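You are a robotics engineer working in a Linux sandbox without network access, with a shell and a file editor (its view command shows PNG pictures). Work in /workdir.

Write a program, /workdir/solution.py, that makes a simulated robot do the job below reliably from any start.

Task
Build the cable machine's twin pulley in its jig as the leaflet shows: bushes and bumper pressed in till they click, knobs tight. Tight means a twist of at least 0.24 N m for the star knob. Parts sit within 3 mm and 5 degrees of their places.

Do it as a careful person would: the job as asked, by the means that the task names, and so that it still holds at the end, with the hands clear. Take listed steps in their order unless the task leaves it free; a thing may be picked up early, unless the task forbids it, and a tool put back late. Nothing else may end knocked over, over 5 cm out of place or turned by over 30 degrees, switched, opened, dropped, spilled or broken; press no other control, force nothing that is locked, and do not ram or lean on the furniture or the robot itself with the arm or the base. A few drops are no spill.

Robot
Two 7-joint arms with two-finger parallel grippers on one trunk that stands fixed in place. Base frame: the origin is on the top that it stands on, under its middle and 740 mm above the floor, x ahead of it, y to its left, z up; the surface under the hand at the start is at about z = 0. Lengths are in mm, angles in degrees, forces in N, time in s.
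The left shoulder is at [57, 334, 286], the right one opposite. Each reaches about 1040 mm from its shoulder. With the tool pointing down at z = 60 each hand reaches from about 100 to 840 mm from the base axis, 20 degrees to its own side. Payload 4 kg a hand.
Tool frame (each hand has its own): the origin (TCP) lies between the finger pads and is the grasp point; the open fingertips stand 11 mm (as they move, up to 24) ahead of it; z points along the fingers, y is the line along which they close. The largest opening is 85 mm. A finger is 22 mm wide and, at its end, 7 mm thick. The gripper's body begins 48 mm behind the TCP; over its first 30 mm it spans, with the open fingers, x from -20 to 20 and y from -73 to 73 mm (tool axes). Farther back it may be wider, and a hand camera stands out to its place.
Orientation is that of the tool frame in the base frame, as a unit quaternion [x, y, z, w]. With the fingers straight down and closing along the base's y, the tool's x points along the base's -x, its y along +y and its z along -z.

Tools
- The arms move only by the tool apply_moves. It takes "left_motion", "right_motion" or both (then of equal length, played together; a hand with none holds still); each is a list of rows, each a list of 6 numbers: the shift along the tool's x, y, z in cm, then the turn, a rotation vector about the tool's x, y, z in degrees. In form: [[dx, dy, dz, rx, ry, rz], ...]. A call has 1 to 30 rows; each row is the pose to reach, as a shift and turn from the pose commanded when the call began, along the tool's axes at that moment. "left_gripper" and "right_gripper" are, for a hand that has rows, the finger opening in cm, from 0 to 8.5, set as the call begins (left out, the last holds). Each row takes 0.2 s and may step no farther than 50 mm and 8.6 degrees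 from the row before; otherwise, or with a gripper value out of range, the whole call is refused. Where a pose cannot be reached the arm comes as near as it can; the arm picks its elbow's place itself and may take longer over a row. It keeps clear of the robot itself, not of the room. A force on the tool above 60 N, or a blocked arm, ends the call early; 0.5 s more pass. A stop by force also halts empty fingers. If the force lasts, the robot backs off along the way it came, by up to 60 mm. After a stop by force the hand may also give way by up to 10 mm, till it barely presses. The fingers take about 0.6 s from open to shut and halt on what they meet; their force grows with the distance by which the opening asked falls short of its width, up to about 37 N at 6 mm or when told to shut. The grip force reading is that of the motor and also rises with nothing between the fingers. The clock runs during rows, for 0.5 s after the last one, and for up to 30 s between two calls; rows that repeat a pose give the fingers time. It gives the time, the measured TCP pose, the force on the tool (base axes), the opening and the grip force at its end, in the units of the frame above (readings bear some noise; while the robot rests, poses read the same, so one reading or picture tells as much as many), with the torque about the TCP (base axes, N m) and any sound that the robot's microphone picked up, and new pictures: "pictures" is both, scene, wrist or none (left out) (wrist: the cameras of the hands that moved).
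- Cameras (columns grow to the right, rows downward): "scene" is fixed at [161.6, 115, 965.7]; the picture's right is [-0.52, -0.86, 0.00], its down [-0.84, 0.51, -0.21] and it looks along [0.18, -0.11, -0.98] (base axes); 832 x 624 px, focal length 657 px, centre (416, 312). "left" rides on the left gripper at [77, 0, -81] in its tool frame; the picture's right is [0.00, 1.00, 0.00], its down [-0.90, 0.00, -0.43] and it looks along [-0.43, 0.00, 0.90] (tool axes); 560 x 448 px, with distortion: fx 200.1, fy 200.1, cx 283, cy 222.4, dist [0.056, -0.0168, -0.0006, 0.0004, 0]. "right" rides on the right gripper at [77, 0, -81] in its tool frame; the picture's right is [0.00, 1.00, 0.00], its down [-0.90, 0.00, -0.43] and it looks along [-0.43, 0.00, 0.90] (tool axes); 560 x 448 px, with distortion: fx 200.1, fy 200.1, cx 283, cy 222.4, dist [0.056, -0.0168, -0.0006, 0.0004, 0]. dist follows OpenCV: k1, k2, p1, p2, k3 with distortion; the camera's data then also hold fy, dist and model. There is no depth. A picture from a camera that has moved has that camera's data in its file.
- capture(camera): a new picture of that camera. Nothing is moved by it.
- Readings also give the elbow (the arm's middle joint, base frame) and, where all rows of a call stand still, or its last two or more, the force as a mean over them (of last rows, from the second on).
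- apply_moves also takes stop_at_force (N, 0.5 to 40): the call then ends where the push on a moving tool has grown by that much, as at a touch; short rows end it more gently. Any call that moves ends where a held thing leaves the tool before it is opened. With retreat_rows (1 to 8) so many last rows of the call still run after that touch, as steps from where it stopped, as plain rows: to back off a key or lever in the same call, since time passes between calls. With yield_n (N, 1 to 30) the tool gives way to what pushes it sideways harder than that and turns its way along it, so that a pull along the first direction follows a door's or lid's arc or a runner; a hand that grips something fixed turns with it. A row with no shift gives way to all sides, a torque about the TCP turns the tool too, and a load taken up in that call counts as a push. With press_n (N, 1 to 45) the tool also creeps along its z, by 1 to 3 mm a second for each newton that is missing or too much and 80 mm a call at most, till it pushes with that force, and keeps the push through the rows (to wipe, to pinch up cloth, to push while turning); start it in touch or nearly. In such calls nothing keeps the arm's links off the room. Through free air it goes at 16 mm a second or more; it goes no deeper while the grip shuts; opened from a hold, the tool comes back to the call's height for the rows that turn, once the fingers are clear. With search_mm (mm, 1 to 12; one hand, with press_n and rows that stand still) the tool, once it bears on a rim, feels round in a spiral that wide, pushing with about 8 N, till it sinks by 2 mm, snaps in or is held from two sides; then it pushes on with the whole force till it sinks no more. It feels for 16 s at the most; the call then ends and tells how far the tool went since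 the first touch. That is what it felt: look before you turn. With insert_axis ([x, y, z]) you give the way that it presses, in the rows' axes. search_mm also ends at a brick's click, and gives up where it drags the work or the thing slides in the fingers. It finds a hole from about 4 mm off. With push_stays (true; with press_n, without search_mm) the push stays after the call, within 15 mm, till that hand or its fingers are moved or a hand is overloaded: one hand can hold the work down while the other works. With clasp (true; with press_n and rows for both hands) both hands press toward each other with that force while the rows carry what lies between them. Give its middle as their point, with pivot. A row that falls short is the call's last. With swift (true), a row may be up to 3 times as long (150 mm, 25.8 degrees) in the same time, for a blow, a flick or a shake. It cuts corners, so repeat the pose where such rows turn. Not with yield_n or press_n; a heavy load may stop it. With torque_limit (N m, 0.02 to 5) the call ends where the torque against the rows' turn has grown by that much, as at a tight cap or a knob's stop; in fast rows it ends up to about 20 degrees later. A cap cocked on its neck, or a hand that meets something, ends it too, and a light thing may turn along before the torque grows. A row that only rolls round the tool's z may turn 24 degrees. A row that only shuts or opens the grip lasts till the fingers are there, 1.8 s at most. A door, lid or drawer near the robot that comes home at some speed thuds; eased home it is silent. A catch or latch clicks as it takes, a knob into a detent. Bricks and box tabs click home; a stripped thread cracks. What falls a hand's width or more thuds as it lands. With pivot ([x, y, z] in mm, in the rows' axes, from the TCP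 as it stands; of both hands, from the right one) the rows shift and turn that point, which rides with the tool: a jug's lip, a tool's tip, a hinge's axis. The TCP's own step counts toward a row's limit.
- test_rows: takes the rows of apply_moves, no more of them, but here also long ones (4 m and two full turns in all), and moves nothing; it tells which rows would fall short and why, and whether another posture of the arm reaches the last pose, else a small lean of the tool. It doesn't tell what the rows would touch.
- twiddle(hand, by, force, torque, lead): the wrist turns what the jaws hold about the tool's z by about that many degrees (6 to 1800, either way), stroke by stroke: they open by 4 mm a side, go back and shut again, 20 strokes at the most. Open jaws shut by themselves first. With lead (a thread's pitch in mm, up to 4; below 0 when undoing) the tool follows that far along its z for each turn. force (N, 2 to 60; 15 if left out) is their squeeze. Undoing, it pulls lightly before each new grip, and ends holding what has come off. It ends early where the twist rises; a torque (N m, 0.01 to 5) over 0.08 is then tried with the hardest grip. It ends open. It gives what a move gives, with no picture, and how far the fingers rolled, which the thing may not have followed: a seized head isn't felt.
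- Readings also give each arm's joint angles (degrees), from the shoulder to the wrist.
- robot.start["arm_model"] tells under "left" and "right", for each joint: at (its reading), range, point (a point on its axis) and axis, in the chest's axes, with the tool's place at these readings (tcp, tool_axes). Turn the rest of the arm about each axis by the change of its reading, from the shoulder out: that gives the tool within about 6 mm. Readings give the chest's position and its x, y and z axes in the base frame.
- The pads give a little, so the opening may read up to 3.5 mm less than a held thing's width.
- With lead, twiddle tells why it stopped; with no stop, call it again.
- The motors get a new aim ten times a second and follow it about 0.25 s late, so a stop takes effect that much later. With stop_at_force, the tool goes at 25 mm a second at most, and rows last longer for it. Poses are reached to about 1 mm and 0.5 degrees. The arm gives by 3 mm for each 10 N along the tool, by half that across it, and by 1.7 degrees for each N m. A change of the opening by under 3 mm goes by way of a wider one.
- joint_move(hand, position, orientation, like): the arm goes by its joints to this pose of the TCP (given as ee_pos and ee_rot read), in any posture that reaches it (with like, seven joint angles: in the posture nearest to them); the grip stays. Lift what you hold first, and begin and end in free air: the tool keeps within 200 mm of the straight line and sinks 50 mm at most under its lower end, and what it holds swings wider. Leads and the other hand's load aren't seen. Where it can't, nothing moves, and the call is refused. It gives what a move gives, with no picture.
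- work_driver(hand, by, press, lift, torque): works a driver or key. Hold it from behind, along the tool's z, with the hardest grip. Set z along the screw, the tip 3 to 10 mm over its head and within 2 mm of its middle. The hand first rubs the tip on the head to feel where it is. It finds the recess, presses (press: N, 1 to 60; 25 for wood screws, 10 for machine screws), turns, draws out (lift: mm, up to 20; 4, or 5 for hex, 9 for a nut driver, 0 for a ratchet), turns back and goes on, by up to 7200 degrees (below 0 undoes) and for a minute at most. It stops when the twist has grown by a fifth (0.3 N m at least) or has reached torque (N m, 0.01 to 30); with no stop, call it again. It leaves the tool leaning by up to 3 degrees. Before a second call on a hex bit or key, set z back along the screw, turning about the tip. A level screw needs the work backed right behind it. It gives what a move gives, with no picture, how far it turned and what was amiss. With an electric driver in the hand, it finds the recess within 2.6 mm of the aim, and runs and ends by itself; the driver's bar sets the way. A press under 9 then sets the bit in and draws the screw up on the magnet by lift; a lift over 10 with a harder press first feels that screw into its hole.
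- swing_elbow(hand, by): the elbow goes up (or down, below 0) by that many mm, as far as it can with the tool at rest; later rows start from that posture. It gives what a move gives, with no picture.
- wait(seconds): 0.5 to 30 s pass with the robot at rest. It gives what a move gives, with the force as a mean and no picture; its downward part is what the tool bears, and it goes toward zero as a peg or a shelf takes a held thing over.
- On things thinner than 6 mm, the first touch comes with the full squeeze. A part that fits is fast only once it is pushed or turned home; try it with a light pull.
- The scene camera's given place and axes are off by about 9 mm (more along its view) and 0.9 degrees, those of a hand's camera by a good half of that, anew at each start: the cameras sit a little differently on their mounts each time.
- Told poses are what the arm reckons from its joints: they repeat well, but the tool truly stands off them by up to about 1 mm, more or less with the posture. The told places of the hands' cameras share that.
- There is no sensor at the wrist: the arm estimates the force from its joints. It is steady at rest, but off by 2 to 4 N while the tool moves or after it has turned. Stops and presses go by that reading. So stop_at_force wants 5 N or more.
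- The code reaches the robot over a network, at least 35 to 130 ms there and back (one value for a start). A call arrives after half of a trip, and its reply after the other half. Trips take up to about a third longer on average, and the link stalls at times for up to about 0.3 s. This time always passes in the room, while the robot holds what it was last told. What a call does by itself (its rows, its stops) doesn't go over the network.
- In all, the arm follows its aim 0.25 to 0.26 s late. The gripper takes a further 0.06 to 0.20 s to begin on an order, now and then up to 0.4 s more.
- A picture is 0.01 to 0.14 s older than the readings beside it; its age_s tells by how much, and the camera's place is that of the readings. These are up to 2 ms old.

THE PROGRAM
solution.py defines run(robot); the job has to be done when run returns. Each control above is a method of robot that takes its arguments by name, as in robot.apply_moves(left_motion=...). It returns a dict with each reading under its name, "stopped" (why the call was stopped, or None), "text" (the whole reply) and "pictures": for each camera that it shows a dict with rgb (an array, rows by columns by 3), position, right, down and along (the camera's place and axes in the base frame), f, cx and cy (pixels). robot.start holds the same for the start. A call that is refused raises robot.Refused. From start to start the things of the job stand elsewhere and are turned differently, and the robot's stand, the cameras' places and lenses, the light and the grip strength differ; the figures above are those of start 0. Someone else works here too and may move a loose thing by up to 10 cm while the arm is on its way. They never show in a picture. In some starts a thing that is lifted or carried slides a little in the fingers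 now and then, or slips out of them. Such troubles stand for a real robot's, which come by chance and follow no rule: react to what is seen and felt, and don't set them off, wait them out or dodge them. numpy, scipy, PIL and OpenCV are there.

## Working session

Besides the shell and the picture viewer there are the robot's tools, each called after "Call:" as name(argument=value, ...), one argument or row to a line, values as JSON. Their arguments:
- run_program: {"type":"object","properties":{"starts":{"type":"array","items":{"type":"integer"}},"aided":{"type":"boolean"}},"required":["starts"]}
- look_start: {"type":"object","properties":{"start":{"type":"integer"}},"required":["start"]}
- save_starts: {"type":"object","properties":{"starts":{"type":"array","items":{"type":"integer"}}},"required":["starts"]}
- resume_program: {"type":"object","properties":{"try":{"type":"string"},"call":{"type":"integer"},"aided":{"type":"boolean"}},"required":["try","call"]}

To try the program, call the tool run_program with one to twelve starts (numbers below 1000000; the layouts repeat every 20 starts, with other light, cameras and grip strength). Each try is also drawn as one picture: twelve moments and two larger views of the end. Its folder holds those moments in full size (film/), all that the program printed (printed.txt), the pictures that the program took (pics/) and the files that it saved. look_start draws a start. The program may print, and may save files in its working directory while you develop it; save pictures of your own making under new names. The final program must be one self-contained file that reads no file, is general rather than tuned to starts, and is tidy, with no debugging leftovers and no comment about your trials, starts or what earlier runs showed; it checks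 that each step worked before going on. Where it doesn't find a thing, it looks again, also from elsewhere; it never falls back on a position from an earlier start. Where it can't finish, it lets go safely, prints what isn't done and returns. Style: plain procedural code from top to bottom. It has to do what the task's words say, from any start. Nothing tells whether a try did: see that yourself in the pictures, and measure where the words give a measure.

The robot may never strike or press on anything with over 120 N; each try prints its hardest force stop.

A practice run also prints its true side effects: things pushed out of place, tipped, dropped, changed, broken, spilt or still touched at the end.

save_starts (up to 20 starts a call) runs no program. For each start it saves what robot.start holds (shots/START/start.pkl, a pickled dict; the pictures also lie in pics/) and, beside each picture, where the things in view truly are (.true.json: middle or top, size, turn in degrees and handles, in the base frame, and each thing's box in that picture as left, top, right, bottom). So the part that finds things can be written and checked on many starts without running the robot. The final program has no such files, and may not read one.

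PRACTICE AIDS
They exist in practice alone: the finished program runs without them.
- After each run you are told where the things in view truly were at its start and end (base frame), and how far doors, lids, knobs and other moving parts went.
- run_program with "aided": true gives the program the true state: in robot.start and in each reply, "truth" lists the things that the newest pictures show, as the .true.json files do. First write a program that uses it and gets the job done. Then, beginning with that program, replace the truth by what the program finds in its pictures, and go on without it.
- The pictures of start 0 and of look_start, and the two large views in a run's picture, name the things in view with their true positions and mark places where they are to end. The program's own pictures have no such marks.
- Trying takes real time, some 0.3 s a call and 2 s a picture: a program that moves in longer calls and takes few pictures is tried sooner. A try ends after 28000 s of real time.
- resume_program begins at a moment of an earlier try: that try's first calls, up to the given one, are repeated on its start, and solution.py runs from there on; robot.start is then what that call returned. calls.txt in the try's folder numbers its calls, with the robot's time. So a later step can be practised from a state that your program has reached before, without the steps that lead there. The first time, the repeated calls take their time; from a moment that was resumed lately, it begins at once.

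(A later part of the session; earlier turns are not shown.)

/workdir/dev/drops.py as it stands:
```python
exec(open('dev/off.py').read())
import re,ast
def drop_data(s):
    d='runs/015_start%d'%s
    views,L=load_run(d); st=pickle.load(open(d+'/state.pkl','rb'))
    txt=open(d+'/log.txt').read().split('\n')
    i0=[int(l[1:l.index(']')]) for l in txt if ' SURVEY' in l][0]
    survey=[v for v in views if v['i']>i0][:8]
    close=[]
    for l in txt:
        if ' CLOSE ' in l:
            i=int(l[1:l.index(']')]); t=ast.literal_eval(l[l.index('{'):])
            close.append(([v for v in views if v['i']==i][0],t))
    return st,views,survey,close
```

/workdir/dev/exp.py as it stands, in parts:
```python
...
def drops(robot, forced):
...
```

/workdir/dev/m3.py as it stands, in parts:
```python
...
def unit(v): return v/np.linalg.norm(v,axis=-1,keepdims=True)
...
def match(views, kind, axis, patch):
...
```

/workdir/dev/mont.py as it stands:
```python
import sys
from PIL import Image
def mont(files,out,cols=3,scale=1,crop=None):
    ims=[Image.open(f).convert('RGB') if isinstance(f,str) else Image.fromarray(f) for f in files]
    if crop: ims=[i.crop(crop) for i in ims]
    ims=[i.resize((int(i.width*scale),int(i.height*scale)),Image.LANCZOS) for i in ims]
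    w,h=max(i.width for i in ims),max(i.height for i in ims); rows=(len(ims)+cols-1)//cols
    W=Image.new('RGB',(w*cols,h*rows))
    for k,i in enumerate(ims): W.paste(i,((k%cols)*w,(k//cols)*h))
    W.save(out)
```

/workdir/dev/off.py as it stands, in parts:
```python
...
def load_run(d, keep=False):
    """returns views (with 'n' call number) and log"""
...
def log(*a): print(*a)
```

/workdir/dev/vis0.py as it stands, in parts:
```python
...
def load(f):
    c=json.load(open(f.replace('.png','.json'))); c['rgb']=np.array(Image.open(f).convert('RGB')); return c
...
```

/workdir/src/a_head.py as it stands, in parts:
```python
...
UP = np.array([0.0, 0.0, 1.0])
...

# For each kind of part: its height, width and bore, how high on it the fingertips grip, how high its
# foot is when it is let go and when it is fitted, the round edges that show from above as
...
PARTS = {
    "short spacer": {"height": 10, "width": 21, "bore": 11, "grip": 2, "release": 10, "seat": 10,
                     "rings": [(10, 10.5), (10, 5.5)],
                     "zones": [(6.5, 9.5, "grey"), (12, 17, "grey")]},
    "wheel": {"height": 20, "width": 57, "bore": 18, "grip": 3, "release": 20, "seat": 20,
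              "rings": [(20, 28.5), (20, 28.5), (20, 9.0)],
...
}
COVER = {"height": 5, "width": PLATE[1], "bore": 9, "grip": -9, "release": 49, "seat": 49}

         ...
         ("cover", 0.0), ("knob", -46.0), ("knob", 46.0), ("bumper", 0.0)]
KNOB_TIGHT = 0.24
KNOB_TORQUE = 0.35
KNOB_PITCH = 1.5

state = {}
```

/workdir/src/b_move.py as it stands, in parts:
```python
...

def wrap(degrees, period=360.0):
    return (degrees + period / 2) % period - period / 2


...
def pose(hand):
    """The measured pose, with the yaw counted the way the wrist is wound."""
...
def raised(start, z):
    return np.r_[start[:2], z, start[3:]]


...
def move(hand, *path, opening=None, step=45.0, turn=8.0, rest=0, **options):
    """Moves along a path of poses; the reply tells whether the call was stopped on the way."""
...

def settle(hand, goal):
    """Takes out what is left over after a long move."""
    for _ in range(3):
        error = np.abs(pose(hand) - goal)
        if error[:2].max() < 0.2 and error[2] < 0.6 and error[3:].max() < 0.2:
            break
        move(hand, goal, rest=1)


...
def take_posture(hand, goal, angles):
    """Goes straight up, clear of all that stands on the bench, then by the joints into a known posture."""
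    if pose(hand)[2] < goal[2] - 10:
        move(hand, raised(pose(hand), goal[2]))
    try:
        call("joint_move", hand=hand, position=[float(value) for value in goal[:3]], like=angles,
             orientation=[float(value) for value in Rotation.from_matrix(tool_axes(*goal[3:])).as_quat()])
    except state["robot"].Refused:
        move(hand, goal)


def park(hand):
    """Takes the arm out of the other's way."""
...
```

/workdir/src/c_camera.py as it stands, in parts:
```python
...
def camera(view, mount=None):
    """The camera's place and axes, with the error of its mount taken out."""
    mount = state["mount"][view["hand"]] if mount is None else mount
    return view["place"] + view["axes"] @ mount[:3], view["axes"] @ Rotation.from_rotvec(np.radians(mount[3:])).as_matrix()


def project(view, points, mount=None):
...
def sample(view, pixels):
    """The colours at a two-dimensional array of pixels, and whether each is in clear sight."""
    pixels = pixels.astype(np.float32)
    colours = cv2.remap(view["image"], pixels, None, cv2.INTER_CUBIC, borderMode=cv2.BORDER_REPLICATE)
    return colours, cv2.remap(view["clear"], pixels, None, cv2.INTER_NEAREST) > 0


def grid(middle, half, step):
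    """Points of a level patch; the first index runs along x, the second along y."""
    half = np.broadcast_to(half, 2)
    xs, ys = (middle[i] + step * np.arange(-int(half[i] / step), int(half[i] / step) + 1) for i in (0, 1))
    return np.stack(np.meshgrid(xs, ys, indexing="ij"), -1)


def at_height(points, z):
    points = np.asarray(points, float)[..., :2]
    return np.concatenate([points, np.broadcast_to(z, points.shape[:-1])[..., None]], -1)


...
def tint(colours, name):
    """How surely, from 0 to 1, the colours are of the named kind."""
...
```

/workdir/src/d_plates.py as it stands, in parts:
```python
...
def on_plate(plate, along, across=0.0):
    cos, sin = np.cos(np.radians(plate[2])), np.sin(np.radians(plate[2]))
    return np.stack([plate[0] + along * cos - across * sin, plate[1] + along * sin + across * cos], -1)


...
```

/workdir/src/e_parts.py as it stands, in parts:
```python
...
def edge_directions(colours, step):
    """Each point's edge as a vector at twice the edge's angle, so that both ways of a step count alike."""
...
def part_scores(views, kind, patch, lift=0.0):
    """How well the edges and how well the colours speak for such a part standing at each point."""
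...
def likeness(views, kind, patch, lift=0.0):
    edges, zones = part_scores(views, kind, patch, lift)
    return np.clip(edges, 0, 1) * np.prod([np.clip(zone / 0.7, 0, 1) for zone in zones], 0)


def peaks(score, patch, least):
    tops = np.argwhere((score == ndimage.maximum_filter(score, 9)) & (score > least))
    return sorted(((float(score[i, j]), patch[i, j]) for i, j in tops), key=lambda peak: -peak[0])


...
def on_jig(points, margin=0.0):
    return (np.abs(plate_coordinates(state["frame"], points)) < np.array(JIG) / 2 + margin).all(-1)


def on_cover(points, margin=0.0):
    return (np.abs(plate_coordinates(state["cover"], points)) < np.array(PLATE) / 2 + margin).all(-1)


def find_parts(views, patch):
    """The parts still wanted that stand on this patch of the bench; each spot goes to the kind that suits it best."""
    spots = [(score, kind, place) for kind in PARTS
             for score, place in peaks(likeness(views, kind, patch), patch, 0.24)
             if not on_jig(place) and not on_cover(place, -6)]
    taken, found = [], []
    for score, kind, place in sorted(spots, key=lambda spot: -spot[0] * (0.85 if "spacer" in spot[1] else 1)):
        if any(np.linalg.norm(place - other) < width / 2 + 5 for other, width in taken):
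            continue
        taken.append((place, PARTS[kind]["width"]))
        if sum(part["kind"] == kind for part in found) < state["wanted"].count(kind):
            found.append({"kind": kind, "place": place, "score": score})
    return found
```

View /workdir/v/a.png

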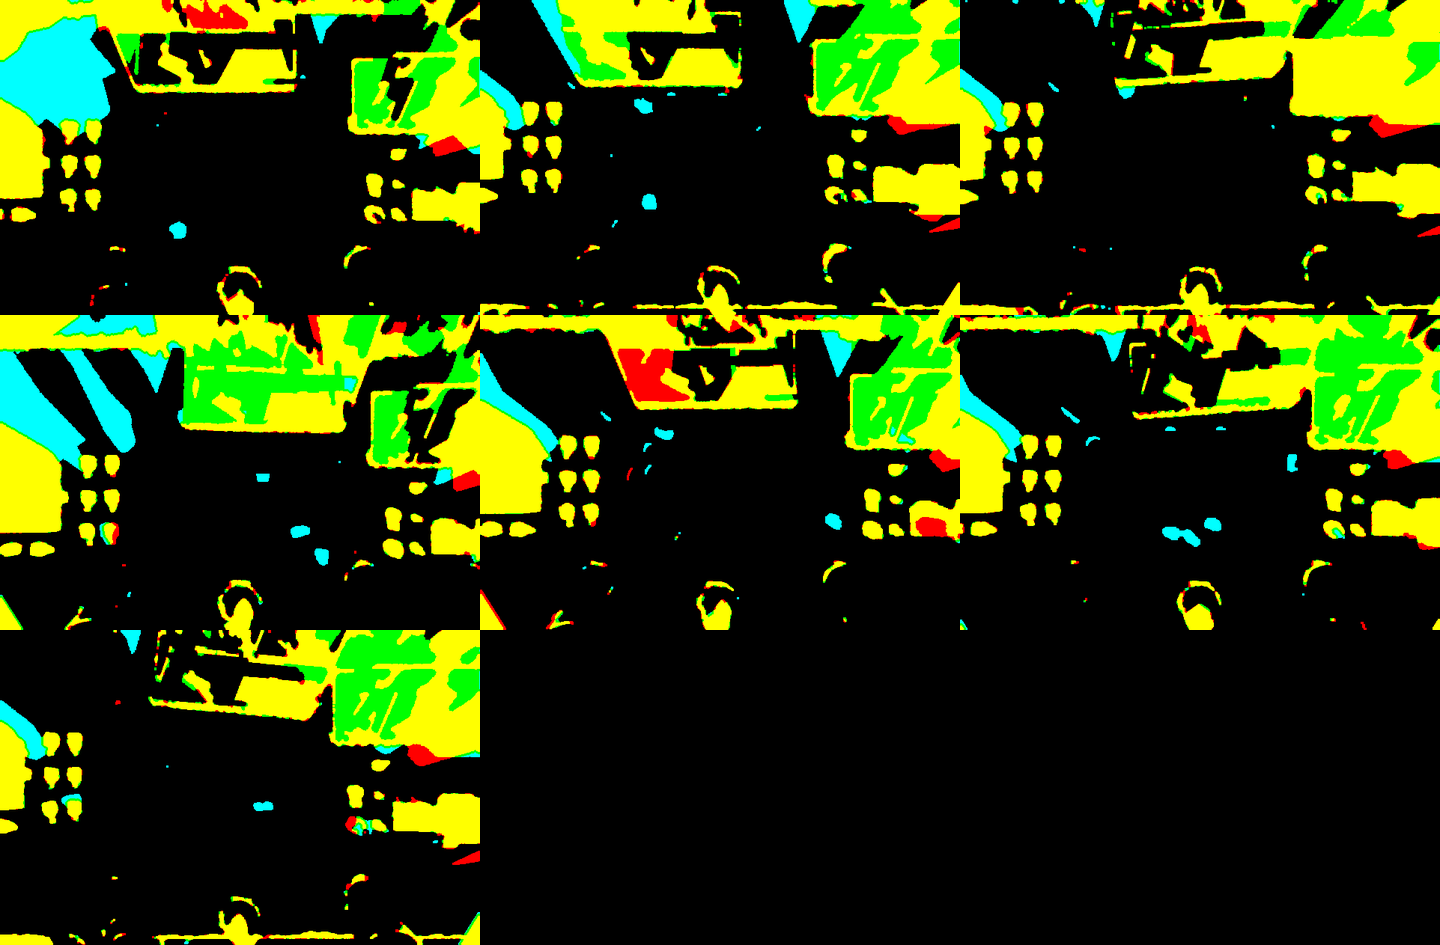

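```bash
cd /workdir && cat > dev/after.py <<'E'
exec(open('dev/off.py').read())
import re,collections
R=collections.defaultdict(list)
for d in ['runs/015_start%d'%s for s in (7,17,18,19)]+['runs/014_start%d'%s for s in (0,2,6,10,13,15)]:
    if not os.path.exists(d+'/state.pkl'): continue
    views,L=load_run(d); st=pickle.load(open(d+'/state.pkl','rb')); state.update(st)
    for l in open(d+'/log.txt'):
        m=re.match(r'\[(\d+)\] ==== ([a-z ]+) (-?[\d.]+)',l)
        if m: kind,along=m[2],float(m[3])
        m=re.match(r'\[(\d+)\] after True',l)
        if m and kind!='cover':
            v=[v for v in views if v['i']==int(m[1])]
            if not v: continue
            v=v[0]
            for tag,a in (('on',along),('off',-along)):
                if tag=='off' and along>=0: continue
                post=on_plate(state['frame_for'][v['hand']],a); patch=grid(post,45,0.5)
                e,z=part_scores([v],kind,patch,PARTS[kind]['seat'])
                R[kind,tag].append(e[np.linalg.norm(patch-post,axis=-1)<2.5].max())
for k in sorted(R): print(k,np.sort(R[k]).round(2))
E
python3 dev/after.py 2>&1 | tail -20
```

```text
('bumper', 'on') [0.6]
('bush', 'off') [-0.03 -0.01  0.48  0.65]
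('bush', 'on') [0.45 0.47 0.48 0.49 0.49 0.51]
('guard', 'off') [0. 0.]
('guard', 'on') [0.48 0.48 0.52 0.52]
('knob', 'off') [0.03 0.07]
('knob', 'on') [0.73 0.76 0.8 ]
('long spacer', 'on') [0.48 0.66]
('short spacer', 'off') [-0.01  0.03  0.08  0.23]
('short spacer', 'on') [0.34 0.39 0.48 0.51 0.55 0.55 0.56 0.62]
('wheel', 'off') [0.13 0.16 0.19 0.2 ]
('wheel', 'on') [0.4  0.47 0.49 0.5  0.51 0.51 0.53 0.55]
```

```bash
cd /workdir && cp -r src dev/src_v2 && python3 - <<'E'
import re
def sub(f,a,b,n=1):
    s=open(f).read(); assert s.count(a)>=1,(f,a); open(f,'w').write(s.replace(a,b,n))
f='src/a_head.py'
s=open(f).read()
i=s.index('# For each kind of part'); j=s.index('COVER = {')
s=s[:i]+'''# For each kind of part: its height, width and bore; how high on it the fingertips grip; how high its
# foot is when it is let go and when it is fitted; its colour; its section from foot to top and the
# round edges that show from above, both as (height, radius); and the zones of its top as
# (inner radius, outer radius, colour). A part with a "tilt" lies with its top that much raised.
PARTS = {
    "short spacer": {"height": 10, "width": 21, "bore": 11, "grip": 2, "release": 10, "seat": 10, "colour": "grey",
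                     "section": [(0, 5.5), (0, 10.5), (10, 10.5), (10, 5.5)],
                     "rings": [(10, 10.5), (10, 5.5)],
                     "zones": [(6.5, 9.5, "grey"), (12, 17, "grey")]},
    "wheel": {"height": 20, "width": 57, "bore": 18, "grip": 3, "release": 20, "seat": 20, "colour": "dim",
              "section": [(0, 9), (0, 28.5), (20, 28.5), (20, 9)],
              "rings": [(20, 28.5), (20, 28.5), (20, 9.0)],
              "zones": [(0, 27, "dim"), (32, 40, "grey")]},
    "bush": {"height": 28, "width": 24, "bore": 10.5, "grip": 10, "release": 33, "seat": 21, "colour": "brass", "tilt": 10,
             "section": [(0, 5.6), (0, 8.8), (20, 8.8), (20, 12), (28, 12), (28, 5.2)],
             "rings": [(28, 12.0), (28, 5.0)],
             "zones": [(0, 3.5, "dark"), (6.5, 11, "brass")]},
    "long spacer": {"height": 39, "width": 15.5, "bore": 8.5, "grip": 20, "release": 10, "seat": 10, "colour": "grey",
                    "section": [(0, 4.4), (0, 7.5), (39, 7.5), (39, 4.4)],
                    "rings": [(39, 7.5), (39, 4.4), (39, 4.4)],
                    "zones": [(0, 3, "dark"), (5.5, 11, "grey")]},
    "guard": {"height": 39, "width": 15.5, "bore": 7, "grip": 20, "release": 10, "seat": 10, "colour": "red",
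              "section": [(0, 3.6), (0, 7.7), (39, 7.7), (39, 3.6)],
              "rings": [(39, 7.7), (39, 3.6)],
              "zones": [(0, 2.5, "dark"), (4.5, 7, "red")]},
    "knob": {"height": 18, "width": 32, "bore": 10, "grip": 3, "release": 64, "seat": 54, "colour": "dim",
             "section": [(0, 5), (0, 9), (5, 9), (5, 15.5), (18, 15.5), (18, 7.6), (18, 5)],
             "rings": [(18, 7.6), (18, 5.0)],
             "zones": [(0, 3.5, "dark"), (5.5, 7, "brass"), (9.5, 13, "dim")]},
    "bumper": {"height": 18, "width": 21, "bore": 0, "grip": 2.5, "release": 55, "seat": 55, "colour": "blue",
               "section": [(0, 4.2), (0, 10.6), (13, 10.6), (18, 8)],
               "rings": [(18, 8.0), (13, 10.6), (0, 10.6)],
               "zones": [(0, 8, "blue"), (16, 20, "grey")]},
}
'''+s[j:]
s=s.replace('''KNOB_TIGHT = 0.24
KNOB_TORQUE = 0.35
KNOB_PITCH = 1.5
''','''KNOB_TIGHT = 0.24       # the least twist that counts as tight
KNOB_TORQUE = 0.35      # the twist aimed at
KNOB_PITCH = 1.5
TURNING_PITCH = -30.0   # a fallen part is grasped at this lean and put down a quarter turn further on
''')
open(f,'w').write(s)

f='src/b_move.py'
sub(f,'''def settle(hand, goal):''','''def arrived(hand, goal):
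    error = np.abs(pose(hand) - goal)
    return error[:3].max() < 6 and max(abs(wrap(error[3])), error[4]) < 3


def settle(hand, goal):''')
sub(f,'''    except state["robot"].Refused:
        move(hand, goal)
''','''    except state["robot"].Refused:
        move(hand, goal)
    if np.linalg.norm(pose(hand)[:3] - goal[:3]) > 30:
        raise RuntimeError(f"the {hand} arm is held up")
''')
sub(f,'''def wrap(''','''def unit(vectors):
    return vectors / np.linalg.norm(vectors, axis=-1, keepdims=True)


def wrap(''')

f='src/e_parts.py'
s=open(f).read()
i=s.index('def find_parts')
s=s[:i]+'''def find_parts(views):
    """All that looks like a standing part, the likeliest first; each spot goes to the kind that suits it best."""
    patch = grid((300, state["frame"][1]), (330, 460), 1.5)
    spots = [(score, kind, place) for kind in PARTS
             for score, place in peaks(likeness(views, kind, patch), patch, 0.24)
             if not on_jig(place) and not on_cover(place, -6)]
    found = []
    for _, kind, place in sorted(spots, key=lambda spot: -spot[0] * (0.85 if "spacer" in spot[1] else 1)):
        if all(np.linalg.norm(place - part["place"]) > PARTS[part["kind"]]["width"] / 2 + 5 for part in found):
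            found.append({"kind": kind, "place": place, "axis": UP})
    return found


# ---------------------------------------------------------------- telling how a part lies
# A part's axis points from its foot to its top.

def upright(part):
    return part["axis"][2] > 0.9


def lying(part):
    return abs(part["axis"][2]) < 0.9


def section(kind):
    """The part's section, as (along its axis, radius) from its middle."""
    return np.array(PARTS[kind]["section"], float) - [PARTS[kind]["height"] / 2, 0]


def middle_height(kind, axis):
    along, radius = section(kind).T
    return (radius * np.hypot(*axis[:2]) - along * axis[2]).max()


def ways_to_rest(kind):
    """The axes with which a part may rest on the bench; one with like ends is never upside down."""
    tilt, headings = np.radians(PARTS[kind].get("tilt", 0)), np.radians(np.arange(0, 360, 10))
    axes = [np.r_[np.cos(tilt) * np.cos(heading), np.cos(tilt) * np.sin(heading), np.sin(tilt)] for heading in headings]
    like_ends = np.array_equal(section(kind), section(kind)[::-1] * [-1, 1])
    return [UP] + axes[:18] if like_ends else [UP, -UP] + axes


def visible_edges(kind, axis, eye):
    """Points on the rims and sides that show from the direction eye, about the part's middle, and the way each edge runs."""
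    corners, across = section(kind), unit(np.cross(axis, eye))
    faces, points, ways = np.diff(corners, axis=0), [], []
    for i, (along, radius) in enumerate(corners):
        angles = np.linspace(0, 2 * np.pi, int(3 * radius), endpoint=False)[:, None]
        out = np.cos(angles) * across + np.sin(angles) * np.cross(axis, across)
        beside = faces[max(i - 1, 0):i + 1]
        facing = [(rise * out - spread * axis) @ eye > 0.05 * np.hypot(rise, spread) for rise, spread in beside]
        hollow = len(beside) == 2 and np.linalg.det(beside) > 0
        out = out[np.all(facing, 0) if hollow else np.any(facing, 0)]
        points.append(along * axis + radius * out)
        ways.append(np.cross(axis, out))
    for corner, face in zip(corners, faces):
        count = int(face[0] * np.linalg.norm(np.cross(axis, eye)) / 2)
        line = corner + (np.arange(count)[:, None] + 0.5) / max(count, 1) * face
        for side in (-1, 1):
            points.append(line @ [axis, side * across])
            ways.append(np.tile(face @ [axis, side * across], (count, 1)))
    return np.concatenate(points), unit(np.concatenate(ways))


def match_shape(views, kind, axis, near, reach):
    """How well the edges and the colour of a part that rests this way fit the pictures near a point, and where best."""
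    middle = np.r_[near, middle_height(kind, axis)]
    middles = at_height(grid(near, reach, 1.0).reshape(-1, 2), middle[2])
    edges, colour, count = 0.0, 0.0, 0
    for view in views:
        if "edges" not in view:
            view["edges"] = edge_directions(view["image"], 1.0).astype(np.float32)
        points, ways = visible_edges(kind, axis, unit(camera(view)[0] - middle))
        right, down = unit(project(view, middle + points + 0.1 * ways) - project(view, middle + points)).T
        pixels = project(view, middles[:, None] + points).astype(np.float32)
        seen, clear = cv2.remap(view["edges"], pixels, None, cv2.INTER_LINEAR), sample(view, pixels)[1]
        inside = sample(view, project(view, middles[:, None] + 0.75 * points))[0]
        edges = edges + ((seen[..., 0] * (right ** 2 - down ** 2) - seen[..., 1] * 2 * right * down) * clear).sum(1)
        colour = colour + (tint(inside, PARTS[kind]["colour"]) * clear).sum(1)
        count = count + clear.sum(1)
    count = np.maximum(count, 50)
    score = edges / count * np.minimum(colour / count / 0.4, 1)
    return float(score.max()), middles[score.argmax(), :2]


def identify(views, kinds, near):
    """Which of these kinds of part is near the point, and how it rests; or None."""
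    matches = [(*match_shape(views, kind, axis, near, 12), kind, axis) for kind in kinds for axis in ways_to_rest(kind)]
    score, place, kind, axis = max(matches, key=lambda match: match[0])
    log('identify', near, [(round(m[0], 2), m[2], m[3]) for m in sorted(matches, key=lambda m: -m[0])[:4]], place, truth(kind, place))
    return {"kind": kind, "place": place, "axis": axis} if score > 0.22 else None
'''
open(f,'w').write(s)
E
cat > dev/t_id.py <<'E'
exec(open('dev/drops.py').read())
def log(*a): pass
def truth(*a): pass
KIND={'short spacer':'short spacer','pulley wheel':'wheel','brass bush':'bush','cable guard':'guard','long spacer':'long spacer','star knob':'knob','rubber bumper':'bumper'}
import time
for s in (3,2,5,8,13):
    st,views,survey,close=drop_data(s); state.update(st); done=set()
    for v,t in close:
        key=tuple(t['centre'])
        if key in done: continue
        done.add(key); vs=[w for w,u in close if tuple(u['centre'])==key]; k=KIND[t['name']]; t0=time.time()
        near=np.array(t['centre'][:2])+[4.3,-3.1]
        B={kk:max(((match_shape(vs,kk,a,near,7)[0],a[2]) for a in ways_to_rest(kk)[::1 if kk==k else 2]),key=lambda x:x[0]) for kk in PARTS}
        print(s,k,t['tilt'],'%.2f z%.0f'%B[k],'|',' '.join('%s %.2f'%(kk[:5],B[kk][0]) for kk in B if kk!=k and B[kk][0]>0.18),'%.0fs'%(time.time()-t0))
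E
python3 dev/t_id.py 2>&1 | tail -30
```

```text
3 bumper 87 0.46 z0 |  2s
3 knob 180 0.61 z-1 | bush 0.28 long  0.19 2s
3 bush 80 0.56 z0 |  1s
3 knob 90 0.43 z0 | short 0.23 long  0.21 1s
2 bush 80 0.35 z0 | short 0.18 long  0.25 knob 0.30 1s
2 guard 90 0.54 z0 | short 0.19 long  0.25 2s
2 guard 57 0.27 z0 |  2s
5 bumper 90 0.51 z0 | short 0.18 2s
5 bush 80 0.40 z0 | short 0.25 long  0.36 knob 0.24 1s
5 long spacer 90 0.35 z0 | short 0.26 knob 0.28 1s
5 knob 180 0.56 z-1 | short 0.25 bush 0.32 2s
8 long spacer 90 0.36 z0 | short 0.30 knob 0.30 1s
8 bumper 87 0.56 z0 |  2s
8 bush 80 0.35 z0 | long  0.19 1s
8 guard 90 0.54 z0 | long  0.33 1s
8 bush 80 0.39 z0 |  1s
8 short spacer 180 0.24 z0 | long  0.20 1s
8 knob 180 0.58 z-1 | short 0.20 bush 0.30 long  0.18 1s
8 knob 180 0.62 z-1 | bush 0.32 long  0.25 1s
13 bush 180 0.54 z-1 | long  0.19 2s
13 long spacer 90 0.31 z0 | short 0.19 knob 0.18 1s
13 bumper 180 0.70 z-1 | knob 0.26 1s
13 knob 180 0.61 z-1 | short 0.40 bush 0.25 long  0.21 2s
13 bush 180 0.53 z-1 | long  0.19 2s
13 guard 90 0.61 z0 | long  0.32 1s
```

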